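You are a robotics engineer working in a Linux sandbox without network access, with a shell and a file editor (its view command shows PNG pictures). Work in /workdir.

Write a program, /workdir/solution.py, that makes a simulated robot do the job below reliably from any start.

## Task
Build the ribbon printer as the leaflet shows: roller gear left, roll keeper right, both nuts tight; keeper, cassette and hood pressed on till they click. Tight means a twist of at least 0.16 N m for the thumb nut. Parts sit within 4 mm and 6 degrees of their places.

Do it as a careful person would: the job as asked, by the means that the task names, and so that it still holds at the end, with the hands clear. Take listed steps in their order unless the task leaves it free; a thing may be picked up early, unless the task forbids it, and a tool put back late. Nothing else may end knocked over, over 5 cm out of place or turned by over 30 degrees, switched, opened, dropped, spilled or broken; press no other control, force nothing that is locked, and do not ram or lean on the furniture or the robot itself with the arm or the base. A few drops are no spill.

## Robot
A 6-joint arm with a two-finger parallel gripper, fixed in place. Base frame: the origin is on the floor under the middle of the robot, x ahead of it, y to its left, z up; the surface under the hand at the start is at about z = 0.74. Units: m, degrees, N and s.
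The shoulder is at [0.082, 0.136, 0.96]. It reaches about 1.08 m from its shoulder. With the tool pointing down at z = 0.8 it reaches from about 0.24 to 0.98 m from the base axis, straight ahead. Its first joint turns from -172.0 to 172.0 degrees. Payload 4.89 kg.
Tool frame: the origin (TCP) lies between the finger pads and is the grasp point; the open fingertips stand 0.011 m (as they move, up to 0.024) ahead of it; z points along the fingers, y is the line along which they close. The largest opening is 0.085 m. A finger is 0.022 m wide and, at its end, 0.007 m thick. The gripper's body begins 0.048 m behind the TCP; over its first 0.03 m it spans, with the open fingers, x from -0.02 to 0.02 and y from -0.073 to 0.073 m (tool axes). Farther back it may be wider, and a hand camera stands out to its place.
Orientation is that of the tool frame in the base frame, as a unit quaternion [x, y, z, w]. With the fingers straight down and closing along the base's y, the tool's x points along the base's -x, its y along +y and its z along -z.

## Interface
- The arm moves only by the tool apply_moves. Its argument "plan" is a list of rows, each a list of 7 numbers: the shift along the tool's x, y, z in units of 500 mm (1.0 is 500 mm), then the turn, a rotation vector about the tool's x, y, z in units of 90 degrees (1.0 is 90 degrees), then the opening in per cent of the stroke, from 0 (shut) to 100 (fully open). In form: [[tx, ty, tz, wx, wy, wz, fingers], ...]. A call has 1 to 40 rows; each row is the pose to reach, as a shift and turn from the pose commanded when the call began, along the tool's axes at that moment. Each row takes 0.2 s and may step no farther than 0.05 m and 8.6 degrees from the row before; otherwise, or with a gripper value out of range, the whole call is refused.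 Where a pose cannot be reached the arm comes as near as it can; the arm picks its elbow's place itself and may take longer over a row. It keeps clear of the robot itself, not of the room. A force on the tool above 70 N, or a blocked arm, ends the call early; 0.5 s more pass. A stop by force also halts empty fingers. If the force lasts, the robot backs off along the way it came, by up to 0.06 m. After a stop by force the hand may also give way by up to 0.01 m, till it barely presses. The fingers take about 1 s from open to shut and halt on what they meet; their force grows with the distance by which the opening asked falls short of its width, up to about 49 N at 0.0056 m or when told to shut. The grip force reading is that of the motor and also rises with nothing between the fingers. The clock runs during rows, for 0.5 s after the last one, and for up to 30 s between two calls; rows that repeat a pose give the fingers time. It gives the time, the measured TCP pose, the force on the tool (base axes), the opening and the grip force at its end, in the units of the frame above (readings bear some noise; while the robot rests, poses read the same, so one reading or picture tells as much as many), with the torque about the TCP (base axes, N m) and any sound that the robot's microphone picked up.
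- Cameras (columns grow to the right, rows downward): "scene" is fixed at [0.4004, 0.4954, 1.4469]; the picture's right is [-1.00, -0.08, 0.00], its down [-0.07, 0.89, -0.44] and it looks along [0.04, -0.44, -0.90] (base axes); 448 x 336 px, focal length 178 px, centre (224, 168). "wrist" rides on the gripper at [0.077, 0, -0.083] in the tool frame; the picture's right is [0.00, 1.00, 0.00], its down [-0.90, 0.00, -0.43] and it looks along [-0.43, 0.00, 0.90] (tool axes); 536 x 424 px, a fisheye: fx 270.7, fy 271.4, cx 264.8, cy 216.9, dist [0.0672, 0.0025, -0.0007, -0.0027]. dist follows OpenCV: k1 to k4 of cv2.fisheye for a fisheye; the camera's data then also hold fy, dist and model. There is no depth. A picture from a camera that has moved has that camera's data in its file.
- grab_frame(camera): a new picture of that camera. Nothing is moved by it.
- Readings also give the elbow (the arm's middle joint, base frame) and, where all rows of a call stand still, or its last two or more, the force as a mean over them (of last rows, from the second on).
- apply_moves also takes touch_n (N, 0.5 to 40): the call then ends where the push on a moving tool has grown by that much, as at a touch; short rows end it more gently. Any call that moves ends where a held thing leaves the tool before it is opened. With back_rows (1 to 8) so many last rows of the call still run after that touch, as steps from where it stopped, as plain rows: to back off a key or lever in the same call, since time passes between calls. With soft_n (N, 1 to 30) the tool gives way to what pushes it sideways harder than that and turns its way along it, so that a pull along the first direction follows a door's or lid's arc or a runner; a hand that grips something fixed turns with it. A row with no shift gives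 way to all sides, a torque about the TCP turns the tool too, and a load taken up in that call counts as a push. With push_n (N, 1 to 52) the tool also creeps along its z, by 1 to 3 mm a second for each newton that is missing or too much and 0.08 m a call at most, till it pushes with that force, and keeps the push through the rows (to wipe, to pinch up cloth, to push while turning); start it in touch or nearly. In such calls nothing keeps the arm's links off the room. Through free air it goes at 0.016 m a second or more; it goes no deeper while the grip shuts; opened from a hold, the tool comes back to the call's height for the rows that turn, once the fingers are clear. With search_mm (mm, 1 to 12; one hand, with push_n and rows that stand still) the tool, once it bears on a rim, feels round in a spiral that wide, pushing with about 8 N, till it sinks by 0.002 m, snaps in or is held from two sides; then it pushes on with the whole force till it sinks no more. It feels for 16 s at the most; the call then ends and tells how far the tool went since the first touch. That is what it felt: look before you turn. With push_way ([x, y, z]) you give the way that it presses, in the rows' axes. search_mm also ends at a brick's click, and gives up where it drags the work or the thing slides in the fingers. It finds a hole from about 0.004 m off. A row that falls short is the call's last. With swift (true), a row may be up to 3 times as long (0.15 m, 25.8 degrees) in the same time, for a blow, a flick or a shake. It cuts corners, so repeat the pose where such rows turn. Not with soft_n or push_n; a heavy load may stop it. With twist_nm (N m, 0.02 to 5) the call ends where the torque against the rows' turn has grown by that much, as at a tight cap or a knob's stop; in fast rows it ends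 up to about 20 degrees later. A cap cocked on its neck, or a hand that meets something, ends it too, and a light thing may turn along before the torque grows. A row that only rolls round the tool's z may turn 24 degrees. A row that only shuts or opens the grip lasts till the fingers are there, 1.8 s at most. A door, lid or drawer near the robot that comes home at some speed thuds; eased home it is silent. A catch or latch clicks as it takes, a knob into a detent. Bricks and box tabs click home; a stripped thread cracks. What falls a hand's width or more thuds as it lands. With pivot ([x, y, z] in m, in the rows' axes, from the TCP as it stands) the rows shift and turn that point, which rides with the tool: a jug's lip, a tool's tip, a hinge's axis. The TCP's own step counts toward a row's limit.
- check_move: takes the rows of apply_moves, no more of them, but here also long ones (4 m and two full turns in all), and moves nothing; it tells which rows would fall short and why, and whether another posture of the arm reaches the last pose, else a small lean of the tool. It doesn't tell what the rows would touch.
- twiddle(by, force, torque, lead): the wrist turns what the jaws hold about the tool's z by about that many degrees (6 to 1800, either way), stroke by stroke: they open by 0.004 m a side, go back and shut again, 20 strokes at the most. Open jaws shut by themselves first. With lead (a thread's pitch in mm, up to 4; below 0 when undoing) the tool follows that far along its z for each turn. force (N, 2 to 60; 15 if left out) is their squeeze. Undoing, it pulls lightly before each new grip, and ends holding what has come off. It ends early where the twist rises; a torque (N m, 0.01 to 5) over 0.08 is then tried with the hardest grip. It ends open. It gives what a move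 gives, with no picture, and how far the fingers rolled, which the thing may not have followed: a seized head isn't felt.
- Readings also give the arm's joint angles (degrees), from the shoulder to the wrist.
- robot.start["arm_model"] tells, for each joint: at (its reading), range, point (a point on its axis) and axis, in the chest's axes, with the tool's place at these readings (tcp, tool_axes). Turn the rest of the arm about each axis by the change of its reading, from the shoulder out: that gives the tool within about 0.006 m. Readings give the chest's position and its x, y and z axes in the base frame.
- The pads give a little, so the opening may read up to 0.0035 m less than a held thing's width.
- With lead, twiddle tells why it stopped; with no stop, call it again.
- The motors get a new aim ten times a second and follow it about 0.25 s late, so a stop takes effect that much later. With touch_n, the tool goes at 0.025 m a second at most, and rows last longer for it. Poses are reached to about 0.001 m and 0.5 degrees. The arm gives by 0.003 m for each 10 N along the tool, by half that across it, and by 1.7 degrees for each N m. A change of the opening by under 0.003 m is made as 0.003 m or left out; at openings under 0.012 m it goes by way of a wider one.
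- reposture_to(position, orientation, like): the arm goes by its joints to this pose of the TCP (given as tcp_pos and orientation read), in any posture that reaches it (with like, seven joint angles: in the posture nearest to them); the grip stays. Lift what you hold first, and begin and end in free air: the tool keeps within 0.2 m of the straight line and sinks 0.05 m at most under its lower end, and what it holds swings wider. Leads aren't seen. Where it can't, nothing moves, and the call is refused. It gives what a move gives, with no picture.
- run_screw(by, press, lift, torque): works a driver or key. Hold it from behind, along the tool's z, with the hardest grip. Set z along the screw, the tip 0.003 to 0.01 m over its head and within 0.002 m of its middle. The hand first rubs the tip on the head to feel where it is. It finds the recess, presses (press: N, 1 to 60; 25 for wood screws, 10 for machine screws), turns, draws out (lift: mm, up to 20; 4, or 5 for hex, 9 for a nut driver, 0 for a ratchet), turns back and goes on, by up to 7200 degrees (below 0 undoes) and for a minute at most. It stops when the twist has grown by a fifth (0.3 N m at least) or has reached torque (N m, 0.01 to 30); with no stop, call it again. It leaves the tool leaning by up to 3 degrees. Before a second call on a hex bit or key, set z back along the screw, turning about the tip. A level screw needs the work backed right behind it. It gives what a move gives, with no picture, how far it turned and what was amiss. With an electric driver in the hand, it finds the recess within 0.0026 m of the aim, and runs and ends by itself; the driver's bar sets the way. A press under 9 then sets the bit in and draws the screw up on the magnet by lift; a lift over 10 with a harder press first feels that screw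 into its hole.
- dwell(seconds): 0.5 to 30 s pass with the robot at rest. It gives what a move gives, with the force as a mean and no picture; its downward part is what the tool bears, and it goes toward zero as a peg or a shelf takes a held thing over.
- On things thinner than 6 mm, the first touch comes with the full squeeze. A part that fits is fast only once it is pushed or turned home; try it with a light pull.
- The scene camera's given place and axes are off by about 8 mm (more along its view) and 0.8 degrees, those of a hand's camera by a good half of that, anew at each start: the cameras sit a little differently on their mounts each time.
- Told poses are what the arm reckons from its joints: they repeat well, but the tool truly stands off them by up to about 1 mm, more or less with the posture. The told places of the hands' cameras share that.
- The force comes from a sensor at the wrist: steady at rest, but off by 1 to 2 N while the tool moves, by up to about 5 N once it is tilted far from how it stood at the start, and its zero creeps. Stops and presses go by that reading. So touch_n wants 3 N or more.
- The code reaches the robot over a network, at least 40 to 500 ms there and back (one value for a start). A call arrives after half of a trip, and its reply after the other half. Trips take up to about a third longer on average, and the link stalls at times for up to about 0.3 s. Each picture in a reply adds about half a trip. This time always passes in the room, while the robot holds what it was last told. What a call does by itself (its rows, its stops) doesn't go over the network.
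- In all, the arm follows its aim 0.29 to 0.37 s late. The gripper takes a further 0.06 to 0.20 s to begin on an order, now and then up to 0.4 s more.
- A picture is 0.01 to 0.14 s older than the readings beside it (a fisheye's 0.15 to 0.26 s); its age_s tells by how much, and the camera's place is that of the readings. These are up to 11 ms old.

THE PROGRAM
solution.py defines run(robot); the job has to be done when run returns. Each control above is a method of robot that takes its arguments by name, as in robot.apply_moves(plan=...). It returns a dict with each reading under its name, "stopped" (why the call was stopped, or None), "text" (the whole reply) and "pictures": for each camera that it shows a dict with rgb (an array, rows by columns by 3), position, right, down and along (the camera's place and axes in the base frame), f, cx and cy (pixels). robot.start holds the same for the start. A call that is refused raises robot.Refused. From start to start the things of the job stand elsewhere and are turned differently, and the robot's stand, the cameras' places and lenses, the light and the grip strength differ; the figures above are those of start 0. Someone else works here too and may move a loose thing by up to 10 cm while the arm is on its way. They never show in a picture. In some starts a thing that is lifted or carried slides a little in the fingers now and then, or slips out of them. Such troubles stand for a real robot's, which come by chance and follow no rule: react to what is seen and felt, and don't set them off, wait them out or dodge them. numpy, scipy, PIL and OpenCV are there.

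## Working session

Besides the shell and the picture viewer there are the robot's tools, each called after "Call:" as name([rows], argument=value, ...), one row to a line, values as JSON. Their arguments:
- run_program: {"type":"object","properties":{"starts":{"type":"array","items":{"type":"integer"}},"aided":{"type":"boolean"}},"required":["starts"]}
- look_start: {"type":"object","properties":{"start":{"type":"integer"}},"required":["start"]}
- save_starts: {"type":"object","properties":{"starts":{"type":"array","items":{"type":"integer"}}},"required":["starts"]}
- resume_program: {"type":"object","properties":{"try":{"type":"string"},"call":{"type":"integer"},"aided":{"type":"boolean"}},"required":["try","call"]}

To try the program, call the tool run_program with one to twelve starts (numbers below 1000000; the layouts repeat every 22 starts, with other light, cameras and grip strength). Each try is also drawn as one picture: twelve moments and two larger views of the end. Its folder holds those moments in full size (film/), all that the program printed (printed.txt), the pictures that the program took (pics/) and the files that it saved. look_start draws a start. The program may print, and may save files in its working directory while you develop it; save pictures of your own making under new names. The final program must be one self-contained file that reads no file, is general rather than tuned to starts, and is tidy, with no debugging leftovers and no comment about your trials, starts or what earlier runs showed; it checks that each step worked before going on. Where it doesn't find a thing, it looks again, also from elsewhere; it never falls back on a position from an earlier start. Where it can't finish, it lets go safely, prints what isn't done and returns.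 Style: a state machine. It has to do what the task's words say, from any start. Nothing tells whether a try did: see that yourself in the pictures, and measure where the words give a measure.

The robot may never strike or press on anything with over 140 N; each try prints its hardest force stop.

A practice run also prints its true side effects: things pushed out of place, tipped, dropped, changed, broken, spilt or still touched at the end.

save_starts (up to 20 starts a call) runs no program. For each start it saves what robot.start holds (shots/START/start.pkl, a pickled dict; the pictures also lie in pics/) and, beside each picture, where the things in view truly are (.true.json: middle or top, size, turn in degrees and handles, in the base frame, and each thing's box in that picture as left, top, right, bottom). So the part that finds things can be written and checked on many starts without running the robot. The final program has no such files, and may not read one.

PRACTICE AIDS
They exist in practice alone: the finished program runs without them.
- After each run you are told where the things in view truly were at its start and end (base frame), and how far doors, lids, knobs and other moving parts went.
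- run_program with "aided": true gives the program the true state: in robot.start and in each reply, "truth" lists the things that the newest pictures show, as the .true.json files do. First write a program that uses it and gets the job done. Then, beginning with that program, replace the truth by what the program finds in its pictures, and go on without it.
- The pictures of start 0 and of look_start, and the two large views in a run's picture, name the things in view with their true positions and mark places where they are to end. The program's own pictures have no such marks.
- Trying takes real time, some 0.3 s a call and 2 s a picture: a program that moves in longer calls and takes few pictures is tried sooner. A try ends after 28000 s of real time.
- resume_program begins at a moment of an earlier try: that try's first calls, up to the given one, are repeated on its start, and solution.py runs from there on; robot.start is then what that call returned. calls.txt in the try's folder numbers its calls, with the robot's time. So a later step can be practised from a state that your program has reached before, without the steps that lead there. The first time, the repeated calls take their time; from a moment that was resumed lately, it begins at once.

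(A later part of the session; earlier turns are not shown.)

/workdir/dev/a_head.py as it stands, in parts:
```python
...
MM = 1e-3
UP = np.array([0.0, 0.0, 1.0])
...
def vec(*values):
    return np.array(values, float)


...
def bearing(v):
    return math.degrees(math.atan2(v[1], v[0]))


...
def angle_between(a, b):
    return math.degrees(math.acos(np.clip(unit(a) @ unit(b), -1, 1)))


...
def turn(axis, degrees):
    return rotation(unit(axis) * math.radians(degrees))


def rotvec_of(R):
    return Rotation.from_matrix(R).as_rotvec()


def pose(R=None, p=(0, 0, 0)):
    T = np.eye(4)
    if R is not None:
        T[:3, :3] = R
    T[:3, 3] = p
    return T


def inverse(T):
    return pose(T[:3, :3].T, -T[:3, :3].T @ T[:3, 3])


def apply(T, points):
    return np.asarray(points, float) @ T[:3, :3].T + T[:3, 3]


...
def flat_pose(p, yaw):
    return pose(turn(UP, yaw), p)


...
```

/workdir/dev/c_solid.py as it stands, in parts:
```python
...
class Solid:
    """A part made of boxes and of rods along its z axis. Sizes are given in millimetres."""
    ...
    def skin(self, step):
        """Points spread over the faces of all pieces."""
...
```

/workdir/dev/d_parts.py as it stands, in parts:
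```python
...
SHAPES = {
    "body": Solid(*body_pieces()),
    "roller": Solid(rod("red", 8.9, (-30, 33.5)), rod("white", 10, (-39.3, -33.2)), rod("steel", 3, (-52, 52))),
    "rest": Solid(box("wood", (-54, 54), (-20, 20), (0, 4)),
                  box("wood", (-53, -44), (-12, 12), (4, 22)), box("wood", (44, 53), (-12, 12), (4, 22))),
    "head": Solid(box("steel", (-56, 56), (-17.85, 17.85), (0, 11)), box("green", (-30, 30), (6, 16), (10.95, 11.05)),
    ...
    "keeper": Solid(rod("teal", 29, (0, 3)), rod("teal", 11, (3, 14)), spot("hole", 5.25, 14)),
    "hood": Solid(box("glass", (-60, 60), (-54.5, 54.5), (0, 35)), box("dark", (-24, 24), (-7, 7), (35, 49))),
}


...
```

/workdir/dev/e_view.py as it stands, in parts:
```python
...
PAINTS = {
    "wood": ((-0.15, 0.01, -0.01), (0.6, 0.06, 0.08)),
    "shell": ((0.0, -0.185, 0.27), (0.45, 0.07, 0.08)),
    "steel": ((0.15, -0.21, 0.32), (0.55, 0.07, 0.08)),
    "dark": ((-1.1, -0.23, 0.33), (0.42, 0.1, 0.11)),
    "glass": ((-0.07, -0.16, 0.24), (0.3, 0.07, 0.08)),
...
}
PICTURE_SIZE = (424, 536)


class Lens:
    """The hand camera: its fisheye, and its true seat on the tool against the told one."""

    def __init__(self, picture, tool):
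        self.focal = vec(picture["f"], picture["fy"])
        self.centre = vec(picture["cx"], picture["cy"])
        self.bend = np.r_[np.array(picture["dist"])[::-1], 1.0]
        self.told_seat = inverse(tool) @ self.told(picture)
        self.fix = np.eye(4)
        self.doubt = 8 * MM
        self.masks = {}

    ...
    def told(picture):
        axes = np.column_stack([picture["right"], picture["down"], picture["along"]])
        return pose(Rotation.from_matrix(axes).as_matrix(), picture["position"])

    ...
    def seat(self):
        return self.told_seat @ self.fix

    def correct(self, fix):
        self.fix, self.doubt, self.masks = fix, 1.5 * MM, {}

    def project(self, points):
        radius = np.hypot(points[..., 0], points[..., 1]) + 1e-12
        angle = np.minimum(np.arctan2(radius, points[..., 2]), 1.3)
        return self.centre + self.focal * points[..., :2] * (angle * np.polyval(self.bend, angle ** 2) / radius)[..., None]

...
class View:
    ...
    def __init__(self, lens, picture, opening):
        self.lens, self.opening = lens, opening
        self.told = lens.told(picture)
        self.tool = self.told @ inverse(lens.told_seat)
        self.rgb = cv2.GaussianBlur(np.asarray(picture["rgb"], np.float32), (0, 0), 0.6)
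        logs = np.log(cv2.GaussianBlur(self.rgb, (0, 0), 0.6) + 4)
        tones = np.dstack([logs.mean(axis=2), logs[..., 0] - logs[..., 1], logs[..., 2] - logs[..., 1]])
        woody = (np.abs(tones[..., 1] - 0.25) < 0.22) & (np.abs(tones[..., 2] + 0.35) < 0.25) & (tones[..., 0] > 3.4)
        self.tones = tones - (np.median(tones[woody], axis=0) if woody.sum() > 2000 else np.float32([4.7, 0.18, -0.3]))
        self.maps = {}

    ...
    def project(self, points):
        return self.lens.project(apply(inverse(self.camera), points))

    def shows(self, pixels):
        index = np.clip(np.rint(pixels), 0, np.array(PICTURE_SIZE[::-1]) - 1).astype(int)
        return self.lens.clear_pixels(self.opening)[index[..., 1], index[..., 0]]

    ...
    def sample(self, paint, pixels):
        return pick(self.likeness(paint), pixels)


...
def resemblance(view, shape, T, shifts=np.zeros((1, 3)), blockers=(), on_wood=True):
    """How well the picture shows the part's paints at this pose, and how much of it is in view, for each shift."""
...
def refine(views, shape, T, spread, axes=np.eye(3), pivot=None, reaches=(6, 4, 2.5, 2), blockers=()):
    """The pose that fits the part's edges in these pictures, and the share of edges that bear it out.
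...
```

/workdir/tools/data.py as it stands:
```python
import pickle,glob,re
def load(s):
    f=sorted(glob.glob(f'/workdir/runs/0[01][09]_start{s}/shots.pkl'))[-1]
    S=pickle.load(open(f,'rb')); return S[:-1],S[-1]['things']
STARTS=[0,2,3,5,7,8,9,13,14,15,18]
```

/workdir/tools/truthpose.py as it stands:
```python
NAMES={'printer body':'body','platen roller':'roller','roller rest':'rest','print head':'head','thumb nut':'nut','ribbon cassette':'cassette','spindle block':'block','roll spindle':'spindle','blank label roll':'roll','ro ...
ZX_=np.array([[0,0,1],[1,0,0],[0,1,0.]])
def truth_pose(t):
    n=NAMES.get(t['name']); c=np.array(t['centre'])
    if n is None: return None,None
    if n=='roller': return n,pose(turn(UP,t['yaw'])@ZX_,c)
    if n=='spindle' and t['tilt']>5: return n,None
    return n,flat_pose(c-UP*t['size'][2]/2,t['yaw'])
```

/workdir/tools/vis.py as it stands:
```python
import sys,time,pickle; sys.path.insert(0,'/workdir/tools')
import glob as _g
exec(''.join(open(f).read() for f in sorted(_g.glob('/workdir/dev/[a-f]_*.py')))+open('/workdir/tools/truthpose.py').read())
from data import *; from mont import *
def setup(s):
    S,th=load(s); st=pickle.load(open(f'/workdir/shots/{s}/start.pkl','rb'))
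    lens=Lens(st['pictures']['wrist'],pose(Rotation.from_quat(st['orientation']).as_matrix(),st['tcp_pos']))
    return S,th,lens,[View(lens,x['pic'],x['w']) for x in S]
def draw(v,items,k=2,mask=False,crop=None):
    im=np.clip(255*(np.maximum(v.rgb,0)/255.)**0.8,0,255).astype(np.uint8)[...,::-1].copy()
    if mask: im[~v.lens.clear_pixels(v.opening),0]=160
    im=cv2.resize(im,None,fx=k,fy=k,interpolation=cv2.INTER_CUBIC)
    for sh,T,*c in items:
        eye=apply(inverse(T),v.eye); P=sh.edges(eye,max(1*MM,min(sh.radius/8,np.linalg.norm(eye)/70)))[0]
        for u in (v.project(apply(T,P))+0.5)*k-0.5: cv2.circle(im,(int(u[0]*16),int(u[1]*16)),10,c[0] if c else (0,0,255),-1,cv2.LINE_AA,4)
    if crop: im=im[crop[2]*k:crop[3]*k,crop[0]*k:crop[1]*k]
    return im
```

View /workdir/out/a.png

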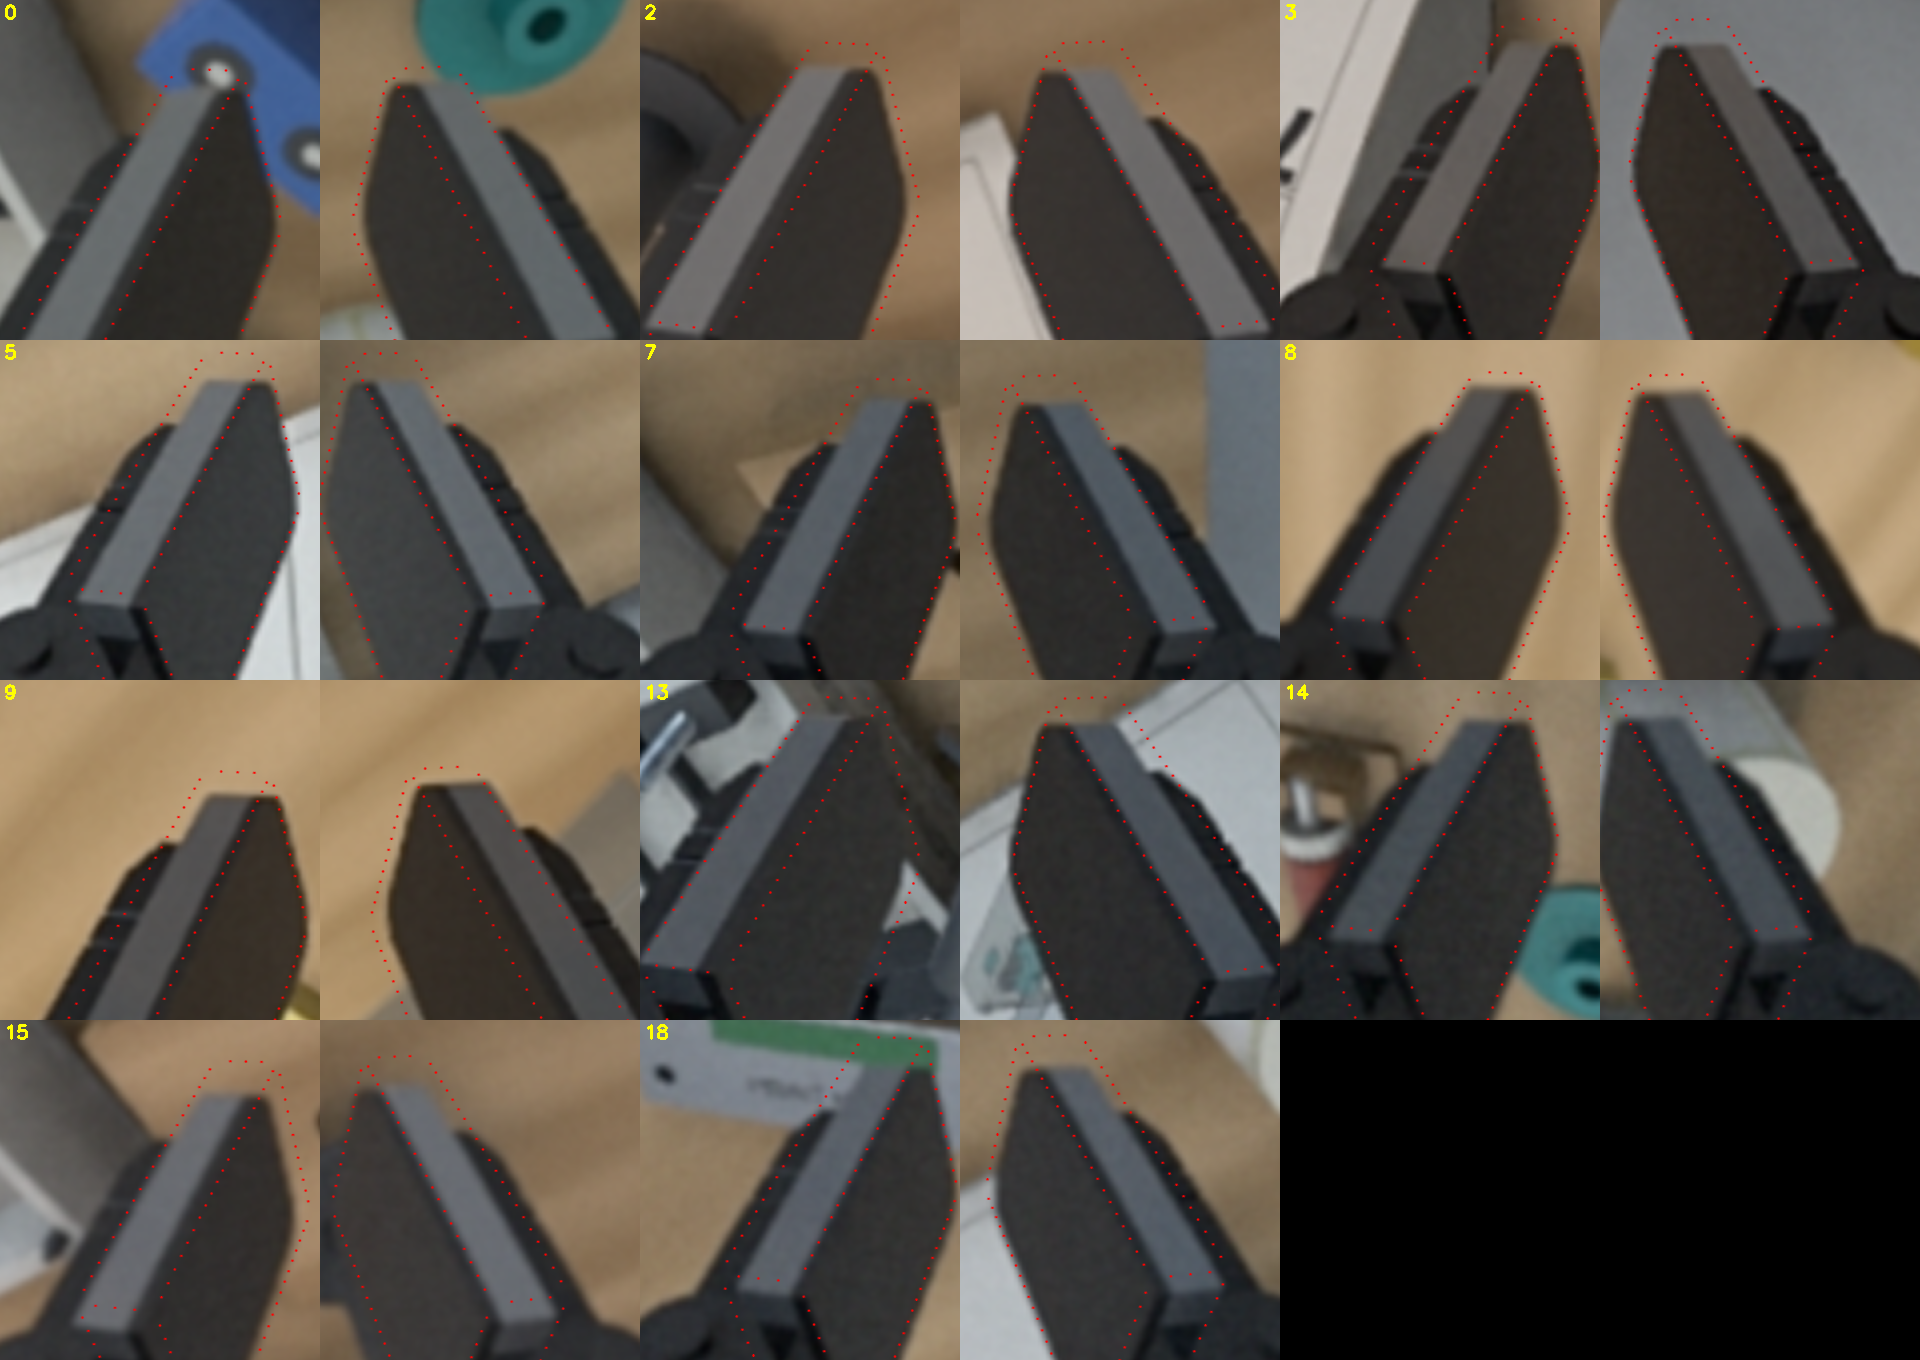

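```bash
cd /workdir && cat > /tmp/a.py <<'E'
exec(open('tools/vis.py').read())
np.set_printoptions(suppress=True,linewidth=200)
for s in (0,13):
    S,th=load(s)
    for x in S:
        T=x['T']; C=Lens.told(x['pic']); d=C[:3,3]-apply(T,[.077,0,-.083]); print(s,'%-16s'%x['name'],(T[:3,3]*1000).round(),round(bearing(T[:3,0])),'world',(d*1000).round(1),'tool',(T[:3,:3].T@d*1000).round(1), np.degrees(rotvec_of((inverse(T)@C)[:3,:3])).round(1))
S=pickle.load(open('runs/006_start1/shots.pkl','rb'))
for x in S[5:18]:
    T=x['T']; C=Lens.told(x['pic']); d=C[:3,3]-apply(T,[.077,0,-.083]); print(1,(T[:3,3]*1000).round(),round(bearing(T[:3,0])),round(angle_between(T[:3,2],-UP)),'world',(d*1000).round(1),'tool',(T[:3,:3].T@d*1000).round(1))
E
python /tmp/a.py
```

```text
0 survey           [ 658.   42. 1070.] -176 world [-1.1 -0.3  0. ] tool [ 1.1 -0.2  0. ] [-20.  -20.   88.4]
0 survey           [ 598.  263. 1070.] -154 world [-0.6 -0.   0.2] tool [ 0.6  0.3 -0.2] [-19.8 -19.9  88.5]
0 survey           [ 462.  446. 1071.] -132 world [-0.9 -0.1 -0.1] tool [0.7 0.6 0.1] [-19.9 -19.9  88.4]
0 roll keeper      [552. 487. 874.] -135 world [-0.8  0.3 -0.1] tool [0.4 0.8 0.1] [-20.  -19.9  88.4]
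0 blank label roll [677. 546. 876.] -138 world [-1.1 -0.3 -0. ] tool [1.1 0.5 0. ] [-20.  -20.   88.5]
0 roll spindle     [583. 349. 875.] -146 world [-0.9  0.  -0.2] tool [0.7 0.5 0.2] [-20.  -20.   88.4]
0 roll spindle     [583. 349. 875.] 133 world [-1.2 -0.2 -0.2] tool [ 0.6 -1.   0.2] [-20.  -20.1  88.4]
0 spindle block    [720. 412. 875.] -148 world [-0.9 -0.1  0.3] tool [ 0.8  0.4 -0.3] [-20.  -20.   88.4]
0 platen roller    [586. 269. 874.] -153 world [-1.  -0.3 -0. ] tool [1.  0.2 0. ] [-20.  -20.   88.4]
0 ribbon cassette  [678. 311. 875.] -153 world [-1.1  0.   0.1] tool [ 0.9  0.5 -0.1] [-19.9 -20.   88.5]
0 printer body     [795. 254. 875.] -161 world [-1.  -0.5 -0.1] tool [ 1.1 -0.1  0.1] [-20.  -19.9  88.5]
0 printer body     [795. 254. 875.] 109 world [-1.  -0.5 -0.1] tool [-0.2 -1.1  0.1] [-20.  -20.1  88.4]
0 printer body     [796. 254. 875.] -71 world [-0.9 -0.4 -0.1] tool [0.1 1.  0.1] [-20.  -20.   88.4]
0 print head       [650. 137. 874.] -167 world [-1.  -0.2  0.2] tool [ 1.1  0.  -0.2] [-20.  -19.9  88.4]
0 roll hood        [913. 107. 874.] -173 world [-1.2 -0.  -0.3] tool [1.2 0.1 0.3] [-19.9 -20.1  88.5]
0 thumb nut        [812.  53. 876.] -176 world [-0.9 -0.1 -0. ] tool [ 0.9 -0.   0. ] [-20.  -20.1  88.5]
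0 thumb nut        [709. -45. 875.] 176 world [-1.2 -0.2  0.2] tool [ 1.2 -0.3 -0.2] [-19.9 -20.   88.4]
13 survey           [ 597.  267. 1070.] -154 world [ 1.  -0.7  0.1] tool [-0.6 -1.1 -0. ] [-20.  -20.   88.4]
13 survey           [ 458.  449. 1070.] -131 world [ 0.7 -0.9 -0. ] tool [ 0.2 -1.2  0. ] [-20.1 -20.   88.5]
13 survey           [ 261.  566. 1070.] -110 world [ 0.6 -0.9 -0.3] tool [ 0.7 -0.9  0.3] [-20.  -20.   88.3]
13 blank label roll [299. 593. 875.] -112 world [ 0.6 -0.7 -0.4] tool [ 0.4 -0.8  0.4] [-20.  -20.1  88.4]
13 roll keeper      [278. 433. 874.] -117 world [ 0.7 -0.8 -0. ] tool [ 0.4 -0.9  0.1] [-19.9 -20.1  88.3]
13 spindle block    [421. 555. 875.] -123 world [ 0.7 -1.3  0. ] tool [ 0.7 -1.3 -0. ] [-20.1 -20.   88.4]
13 roll spindle     [517. 594. 876.] -128 world [ 0.6 -1.   0. ] tool [ 0.4 -1.1 -0. ] [-19.9 -19.9  88.4]
13 roll spindle     [516. 594. 875.] 152 world [ 1.  -1.2 -0.1] tool [-1.4 -0.6  0.1] [-20.  -20.   88.4]
13 platen roller    [411. 394. 875.] -132 world [ 0.6 -1.2  0.4] tool [ 0.5 -1.2 -0.4] [-20.  -20.   88.3]
13 printer body     [638. 554. 876.] -136 world [ 0.9 -0.8  0.2] tool [-0.  -1.2 -0.2] [-20.  -19.9  88.3]
13 printer body     [639. 554. 875.] 134 world [ 0.8 -1.3 -0.2] tool [-1.5 -0.3  0.2] [-20.  -20.   88.4]
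13 printer body     [638. 554. 875.] -46 world [ 0.5 -1.  -0.4] tool [1.1 0.3 0.4] [-20.  -20.   88.4]
13 roll hood        [748. 515. 875.] -143 world [ 0.6 -1.1 -0.1] tool [ 0.2 -1.3  0.1] [-20.  -20.1  88.3]
13 print head       [672. 376. 875.] -149 world [ 0.8 -1.1 -0.3] tool [-0.1 -1.3  0.3] [-20.1 -20.1  88.3]
13 ribbon cassette  [794. 450. 876.] -149 world [ 1.  -0.9  0.2] tool [-0.3 -1.3 -0.2] [-20.1 -20.1  88.3]
13 thumb nut        [823. 305. 875.] -158 world [ 0.5 -1.   0. ] tool [-0.1 -1.1 -0. ] [-20.  -20.1  88.4]
13 thumb nut        [781. 248. 875.] -161 world [ 0.7 -1.   0. ] tool [-0.3 -1.2 -0. ] [-20.  -20.1  88.4]
1 [450. 380. 790.] -110 0 world [-0.2 -0.5  0.3] tool [ 0.6  0.  -0.3]
1 [496. 655. 868.] 9 0 world [-0.6 -0.9  0. ] tool [-0.7  0.8 -0. ]
1 [486. 662. 868.] 99 1 world [-0.4 -0.9 -0.2] tool [-0.8 -0.5  0.2]
1 [479. 653. 868.] -171 0 world [-0.2 -0.6 -0.1] tool [ 0.3 -0.6  0.1]
1 [488. 646. 868.] -81 1 world [-0.5 -1.1 -0.3] tool [1.  0.7 0.3]
1 [554. 584. 828.] -171 15 world [-0.5 -0.7  0.1] tool [ 0.5 -0.6 -0.3]
1 [444. 566. 827.] 9 15 world [-0.6 -0.8  0.1] tool [-0.7  0.7  0.1]
1 [535. 707. 832.] -171 15 world [-0.3 -0.8  0.1] tool [ 0.4 -0.7 -0.2]
1 [425. 689. 833.] 9 15 world [-0.5 -1.  -0. ] tool [-0.6  0.9  0.2]
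1 [501. 566. 828.] 99 15 world [-0.4 -0.8  0.1] tool [-0.7 -0.5  0.1]
1 [496. 600. 820.] -81 10 world [-0.4 -0.6 -0.2] tool [0.5 0.5 0.3]
1 [480. 701. 831.] 99 10 world [-0.1 -0.9  0.1] tool [-0.8 -0.3  0. ]
1 [496. 600. 804.] 99 11 world [-0.5 -1.1 -0. ] tool [-1.  -0.7 -0.2]
```

```bash
cd /workdir && python - <<'E'
s=open('dev/e_view.py').read()
s=s.replace("def __init__(self, picture, tool):","def __init__(self, picture):")
s=s.replace("        self.told_seat = inverse(tool) @ self.told(picture)\n","")
s=s.replace("self.told_seat @ self.fix","CAMERA_SEAT @ self.fix").replace("inverse(lens.told_seat)","inverse(CAMERA_SEAT)")
s=s.replace("PICTURE_SIZE = (424, 536)\n","PICTURE_SIZE = (424, 536)\nCAMERA_SEAT = pose(turn(vec(0, 1, 0), -25.47) @ turn(UP, 90), (0.077, 0, -0.083))\n")
open('dev/e_view.py','w').write(s)
s=open('tools/vis.py').read()
s=s.replace(",pose(Rotation.from_quat(st['orientation']).as_matrix(),st['tcp_pos']))",")")
s=s.replace("    return S,th,lens","    if fix: lens.correct(pickle.load(open(f'/workdir/out/fix{s}.pkl','rb')))\n    return S,th,lens").replace("def setup(s):","def setup(s,fix=True):")
s+="np.set_printoptions(suppress=True,linewidth=200)\n"
open('tools/vis.py','w').write(s)
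E
cat > /tmp/a.py <<'E'
exec(open('tools/vis.py').read())
print(CAMERA_SEAT.round(4))
PAINTS['pad']=((-0.8,-0.2,0.3),(0.8,0.15,0.15))
for s in STARTS:
    S,th,lens,V=setup(s); out=[]
    for q in (-1,1):
        pad=Solid(box('pad',(-11,11),(q*42.6,q*(42.6+7)),(11.2-37.5,11.2))); r=[]
        for v in V[3:]:
            T=v.tool; lens.masks[86]=np.ones((424,536),bool); lens.masks[86][335:]=0
            F,sup=refine([v],pad,T,(3,3,3,0,0,0),axes=T[:3,:3],reaches=(8,5,3,2)); r.append(np.r_[(inverse(T)@F)[:3,3]*1000,sup])
        out.append(np.median(r,0).round(2))
    print(s,*out,(out[0]+out[1])/2)
E
python /tmp/a.py
```

```text
[[ 0.     -0.9028 -0.43    0.077 ]
 [ 1.      0.      0.      0.    ]
 [ 0.     -0.43    0.9028 -0.083 ]
 [ 0.      0.      0.      1.    ]]
0 [ 6.76  3.5  -7.44  0.51] [-1.45  1.19  1.08  0.91] [ 2.655  2.345 -3.18   0.71 ]
2 [ 1.56  0.42 -1.44  0.68] [-1.23  0.48  0.33  0.86] [ 0.165  0.45  -0.555  0.77 ]
3 [-1.61 -0.49  1.16  0.84] [-1.39  0.9   0.97  0.87] [-1.5    0.205  1.065  0.855]
5 [-1.48 -0.68  0.75  0.79] [-1.27  0.79  0.53  0.86] [-1.375  0.055  0.64   0.825]
7 [-1.55 -0.87  1.07  0.88] [-1.17  0.68 -0.18  0.9 ] [-1.36  -0.095  0.445  0.89 ]
8 [-1.61 -0.78  0.65  0.77] [-1.62  0.98  0.45  0.86] [-1.615  0.1    0.55   0.815]
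9 [-1.59 -0.51  0.38  0.88] [-1.37  1.31  1.32  0.88] [-1.48  0.4   0.85  0.88]
13 [ 1.75  0.53 -0.77  0.65] [-1.2   0.47  0.32  0.85] [ 0.275  0.5   -0.225  0.75 ]
14 [ 4.76  2.29 -5.12  0.49] [-1.4   1.05  0.72  0.85] [ 1.68  1.67 -2.2   0.67]
15 [ 4.71  2.   -6.04  0.5 ] [-1.59  1.12 -0.23  0.9 ] [ 1.56   1.56  -3.135  0.7  ]
18 [-1.62 -0.6   0.88  0.86] [-1.36  0.96  0.46  0.87] [-1.49   0.18   0.67   0.865]
```

```bash
cd /workdir && python - <<'E'
s=open('dev/d_parts.py').read()
s=s.replace('''(35, 49))),
}''','''(35, 49))),
    "leaflet": Solid(box("white", (-210, 210), (0, 328), (-0.1, 0))),
}''')
open('dev/d_parts.py','w').write(s)
E
cat > dev/f_find.py <<'E'


# ---------------------------------------------------------------- finding things

def stance(name, tilt=0.0, lift=0.0):
    """The thing's pose over a point of the table, tipped about the x axis and resting on its lowest point."""
    R = turn(vec(1, 0, 0), tilt)
    shape = SHAPES[name]
    foot = (shape.skin(4 * MM) @ R.T)[:, 2].min() if tilt else 0.0
    return pose(R, UP * (lift * MM - foot) - (R @ shape.centre) * (1, 1, 0))


class Looks:
    """What to look for: the ways a thing may stand, the turns worth trying and the paints that give it away."""

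    def __init__(self, stances, turns, cues, height, roam):
        self.stances, self.turns, self.cues, self.height, self.roam = stances, turns, cues, height * MM, roam * MM


LOOKS = {
    "body": Looks([stance("body")], range(0, 360, 12), {"shell": 45, "dark": 45}, 20, 45),
    "roller": Looks([stance("roller", 90, 9)], range(0, 360, 10), {"red": 18}, 19, 9),
    "head": Looks([stance("head")], range(0, 360, 10), {"green": 16, "steel": 22}, 11, 14),
    "nut": Looks([stance("nut")], [0], {"brass": 7}, 12, 5),
    "cassette": Looks([stance("cassette")], range(0, 180, 10), {"blue": 18}, 20, 12),
    "block": Looks([stance("block")], range(0, 90, 6), {"hole": 4, "wood": 12}, 28, 3),
    "spindle": Looks([stance("spindle", tilt) for tilt in (0, 48, 62, 76, 90, 107)], range(0, 360, 12),
                     {"dark": 16, "wood": 40}, 35, 30),
    "roll": Looks([stance("roll")], [0], {"hole": 9, "white": 18}, 49, 10),
    "keeper": Looks([stance("keeper")], [0], {"teal": 16}, 4, 8),
    "hood": Looks([stance("hood")], range(0, 180, 10), {"dark": 11, "glass": 28}, 44, 12),
    "leaflet": Looks([stance("leaflet", 54)], range(0, 360, 6), {"white": 60}, 60, 150),
}
ON_TABLE = (6, 6, 0, 0, 0, 6)


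def plan_grid(middle, radius, cell):
    steps = np.arange(-radius, radius + cell / 2, cell)
    return np.dstack([*np.meshgrid(steps, steps, indexing="ij"), np.zeros((len(steps),) * 2)]) + middle


def likely_spots(view, looks, table, near, within, most):
    """Places on the table where the picture shows the thing's telling paints."""
    cell = max(2, min(looks.cues.values()) / 4) * MM
    grid = plan_grid(vec(near[0], near[1], table + looks.height), within, cell)
    pixels = view.project(grid)
    shown = view.shows(pixels) & (np.linalg.norm(grid - view.eye, axis=2) < 2.2 * (view.eye[2] - table))
    merit = np.ones(shown.shape)
    for paint, blur in looks.cues.items():
        merit *= ndimage.gaussian_filter(view.sample(paint, pixels) * shown, blur * MM / cell)
    peaks = (merit == ndimage.maximum_filter(merit, 1 + int(2 * min(looks.cues.values()) * MM / cell))) & (merit > 0.02)
    best = np.argsort(-merit[peaks])[:most]
    return grid[peaks][best] * (1, 1, 0) + UP * table


def best_stance(view, name, spot, blockers=(), stances=None):
    """The pose round this spot at which the picture looks most like the thing."""
    looks, shape = LOOKS[name], SHAPES[name]

    def tried(base, place, yaw, roam):
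        shifts = plan_grid(np.zeros(3), roam, roam / 3).reshape(-1, 3)
        score, share = resemblance(view, shape, flat_pose(place, yaw) @ base, shifts, blockers)
        i = (score * np.minimum(1, 0.6 + share)).argmax()
        return score[i], base, place + shifts[i], yaw

    found = []
    for base in stances or looks.stances:
        upright_rod = shape.round.all() and abs(base[2, 2]) > 0.99
        found += [tried(base, spot, yaw, looks.roam) for yaw in ([0] if upright_rod else looks.turns)]
    finer = []
    for _, base, place, yaw in sorted(found, key=lambda f: -f[0])[:4]:
        best = max((tried(base, place, yaw + d, looks.roam / 3) for d in (-4, 0, 4)), key=lambda f: f[0])
        finer.append(tried(*best[1:], looks.roam / 9))
    score, base, place, yaw = max(finer, key=lambda f: f[0])
    return score, flat_pose(place, yaw) @ base


def sightings(view, name, table, near=None, within=0.55, blockers=(), stances=None):
    """Poses at which the picture may show the thing, each with a score from 0 to 1."""
    shape, found = SHAPES[name], []
    for spot in likely_spots(view, LOOKS[name], table, view.eye if near is None else near, within, 6):
        score, T = best_stance(view, name, spot, blockers, stances)
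        if score < 0.45:
            continue
        spread = (6, 6, 3, 6, 6, 6) if name == "spindle" else ON_TABLE
        T, support = refine([view], shape, T, spread, blockers=blockers)
        score, share = resemblance(view, shape, T, blockers=blockers)
        if share[0] > 0.4:
            found.append((score[0], support, share[0], T))
    return found
E
cat > /tmp/a.py <<'E'
exec(open('tools/vis.py').read())
R={}
for s in STARTS[:int(sys.argv[2]) if len(sys.argv)>2 else 99]:
    S,th,lens,V=setup(s); sv=[v for v,x in zip(V,S) if x['name']=='survey']
    for n in sys.argv[1].split(','):
        t0=time.time(); ts=[t for t in th if NAMES.get(t['name'])==n]; good=[[] for t in ts]; bad=[]
        for v in sv:
            for sc,su,sh,T in sightings(v,n,0.74):
                c=apply(T,SHAPES[n].centre); d=[np.linalg.norm(c-t['centre']) for t in ts]
                if d and min(d)<0.012: good[int(np.argmin(d))].append((sc,su,sh,min(d)*1000))
                else: bad.append((sc,su,sh,min(d+[9])*1000))
        f=lambda L,k:' '.join('%.2f/%.2f/%.1f/%.0f'%x for x in sorted(L,key=lambda x:-x[0]*x[1])[:k])
        print(n,s,'%.0fs'%(time.time()-t0),' | '.join(f(g,2) for g in good),' BAD ',f(bad,2))
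E
python /tmp/a.py body,roller,head,nut,cassette,block,spindle,roll,keeper,hood 3
```

```text
body 0 7s 0.85/0.91/1.0/2 0.82/0.92/1.0/1  BAD  0.58/0.43/0.4/503 0.54/0.41/0.9/263
roller 0 5s 0.75/0.88/1.0/1 0.74/0.87/1.0/0  BAD  0.51/0.51/1.0/587 0.52/0.31/1.0/523
head 0 6s 0.81/0.87/1.0/2 0.78/0.76/1.0/2  BAD  0.42/0.08/0.9/544
nut 0 1s 0.64/0.97/1.0/2 0.64/0.89/1.0/1 | 0.66/0.98/1.0/1 0.54/0.66/1.0/1  BAD  0.50/0.42/1.0/345 0.50/0.32/1.0/407
cassette 0 4s 0.62/0.87/1.0/2 0.60/0.80/1.0/1  BAD  
block 0 4s 0.85/0.58/0.9/2 0.85/0.45/1.0/4  BAD  0.79/0.25/1.0/107 0.75/0.25/1.0/135
spindle 0 11s 0.77/0.81/1.0/2 0.74/0.81/1.0/4  BAD  0.55/0.45/1.0/269 0.61/0.40/1.0/295
roll 0 1s 0.82/0.98/1.0/2 0.74/1.00/0.8/5  BAD  0.55/0.37/0.9/477 0.52/0.38/1.0/310
keeper 0 0s 0.76/1.00/1.0/2 0.74/0.94/1.0/3  BAD  
hood 0 3s 0.86/0.98/1.0/3  BAD  0.57/0.44/1.0/231 0.51/0.47/1.0/238
body 2 7s 0.88/0.95/1.0/3 0.87/0.96/1.0/3  BAD  0.52/0.44/0.7/362 0.51/0.36/0.6/359
roller 2 5s 0.77/0.93/1.0/2 0.71/0.85/1.0/2  BAD  0.50/0.46/1.0/638 0.47/0.29/1.0/787
head 2 6s 0.69/0.73/1.0/4  BAD  0.49/0.29/1.0/517 0.45/0.27/1.0/424
nut 2 1s 0.65/0.95/1.0/3 0.63/0.97/1.0/3 | 0.62/0.96/1.0/4  BAD  0.50/0.49/1.0/251 0.48/0.37/1.0/279
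cassette 2 4s 0.60/0.87/1.0/3 0.61/0.82/1.0/2  BAD  
block 2 3s 0.94/0.78/1.0/3 0.93/0.30/1.0/3  BAD  0.92/0.17/1.0/46 0.91/0.16/1.0/48
spindle 2 10s 0.84/1.00/1.0/3 0.78/0.98/0.9/4  BAD  0.77/0.77/1.0/27 0.59/0.41/1.0/135
roll 2 1s 0.88/1.00/1.0/3 0.86/1.00/1.0/3  BAD  0.51/0.26/1.0/445 0.46/0.24/1.0/379
keeper 2 0s 0.80/1.00/1.0/1 0.77/1.00/1.0/2  BAD  
hood 2 3s 0.86/0.99/1.0/3 0.83/0.78/1.0/4  BAD  0.57/0.44/1.0/251 0.57/0.42/1.0/178
body 3 9s 0.90/0.94/1.0/1 0.86/0.93/1.0/1  BAD  0.57/0.50/0.4/613 0.50/0.38/0.9/353
roller 3 6s 0.74/0.92/1.0/2 0.71/0.85/1.0/2  BAD  0.53/0.41/1.0/644 0.49/0.41/0.9/565
head 3 8s 0.82/0.94/1.0/1 0.74/0.97/1.0/1  BAD  0.48/0.33/1.0/320 0.49/0.31/1.0/177
nut 3 1s 0.69/1.00/1.0/1 0.66/1.00/1.0/2 | 0.63/1.00/1.0/2 0.60/0.97/1.0/2  BAD  0.49/0.37/1.0/188 0.45/0.21/1.0/306
cassette 3 5s 0.57/0.69/1.0/2 0.58/0.66/1.0/2  BAD  0.48/0.52/0.5/146 0.47/0.47/0.7/299
block 3 4s 0.86/0.72/1.0/1 0.79/0.72/1.0/1  BAD  0.87/0.32/1.0/50 0.88/0.31/1.0/771
spindle 3 14s 0.62/0.88/1.0/4 0.60/0.83/1.0/4  BAD  0.63/0.41/1.0/300 0.46/0.53/1.0/768
roll 3 1s 0.77/0.95/1.0/2  BAD  0.49/0.46/1.0/274 0.52/0.31/1.0/372
keeper 3 1s 0.79/1.00/1.0/2 0.76/1.00/1.0/2  BAD  
hood 3 4s 0.86/0.80/1.0/2 0.77/0.87/1.0/2  BAD  0.58/0.42/1.0/280 0.54/0.37/1.0/249
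```

```bash
cd /workdir && cat > /tmp/a.py <<'E'
exec(open('tools/vis.py').read())
for n in sys.argv[1].split(','):
    G=[];B=[];M=[]
    for s in STARTS:
        S,th,lens,V=setup(s); sv=[v for v,x in zip(V,S) if x['name']=='survey']
        ts=[t for t in th if NAMES.get(t['name'])==n]; good=[[0] for t in ts]; bad=[0]
        for v in sv:
            for sc,su,sh,T in sightings(v,n,0.74):
                c=apply(T,SHAPES[n].centre); d=[np.linalg.norm(c-t['centre']) for t in ts]
                if d and min(d)<0.012: good[int(np.argmin(d))].append(sc*su)
                else: bad.append(sc*su)
        G+=[max(g) for g in good]; B.append(max(bad))
    print(n,np.round(G,2),'\n   bad',np.round(B,2),flush=True)
E
export OMP_NUM_THREADS=1; python /tmp/a.py body,roller,head,nut,roll > /tmp/o1 & python /tmp/a.py cassette,block,spindle,keeper,hood > /tmp/o2; wait; cat /tmp/o1 /tmp/o2
```

```text
body [0.77 0.84 0.85 0.81 0.71 0.75 0.75 0.69 0.8  0.78 0.74] 
   bad [0.25 0.22 0.29 0.25 0.26 0.2  0.43 0.3  0.23 0.15 0.21]
roller [0.66 0.71 0.68 0.68 0.72 0.72 0.65 0.64 0.77 0.65 0.67] 
   bad [0.26 0.23 0.22 0.2  0.17 0.23 0.23 0.16 0.32 0.23 0.29]
head [0.7  0.5  0.78 0.79 0.7  0.5  0.62 0.63 0.57 0.6  0.73] 
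   bad [0.03 0.14 0.16 0.07 0.16 0.   0.13 0.21 0.12 0.19 0.12]
nut [0.62 0.65 0.62 0.59 0.69 0.63 0.64 0.61 0.65 0.58 0.61 0.55 0.65 0.64 0.62 0.67 0.61 0.62 0.59 0.58 0.62 0.64] 
   bad [0.21 0.24 0.18 0.25 0.21 0.32 0.14 0.27 0.23 0.15 0.19]
roll [0.8  0.88 0.73 0.86 0.86 0.81 0.82 0.83 0.79 0.83 0.83] 
   bad [0.2  0.13 0.23 0.2  0.21 0.23 0.22 0.2  0.15 0.16 0.17]
cassette [0.54 0.52 0.39 0.37 0.36 0.35 0.48 0.41 0.48 0.34 0.35] 
   bad [0.   0.   0.25 0.   0.   0.28 0.26 0.44 0.   0.07 0.  ]
block [0.49 0.73 0.62 0.71 0.57 0.52 0.67 0.69 0.59 0.68 0.  ] 
   bad [0.2  0.15 0.28 0.27 0.28 0.24 0.34 0.17 0.28 0.16 0.2 ]
spindle [0.63 0.84 0.54 0.58 0.79 0.39 0.81 0.56 0.   0.83 0.84] 
   bad [0.24 0.6  0.26 0.29 0.32 0.27 0.67 0.24 0.69 0.22 0.68]
keeper [0.76 0.8  0.79 0.78 0.81 0.78 0.8  0.79 0.74 0.75 0.75] 
   bad [0 0 0 0 0 0 0 0 0 0 0]
hood [0.85 0.85 0.69 0.62 0.74 0.64 0.59 0.66 0.72 0.73 0.63] 
   bad [0.25 0.25 0.24 0.28 0.33 0.27 0.24 0.22 0.25 0.31 0.24]
```

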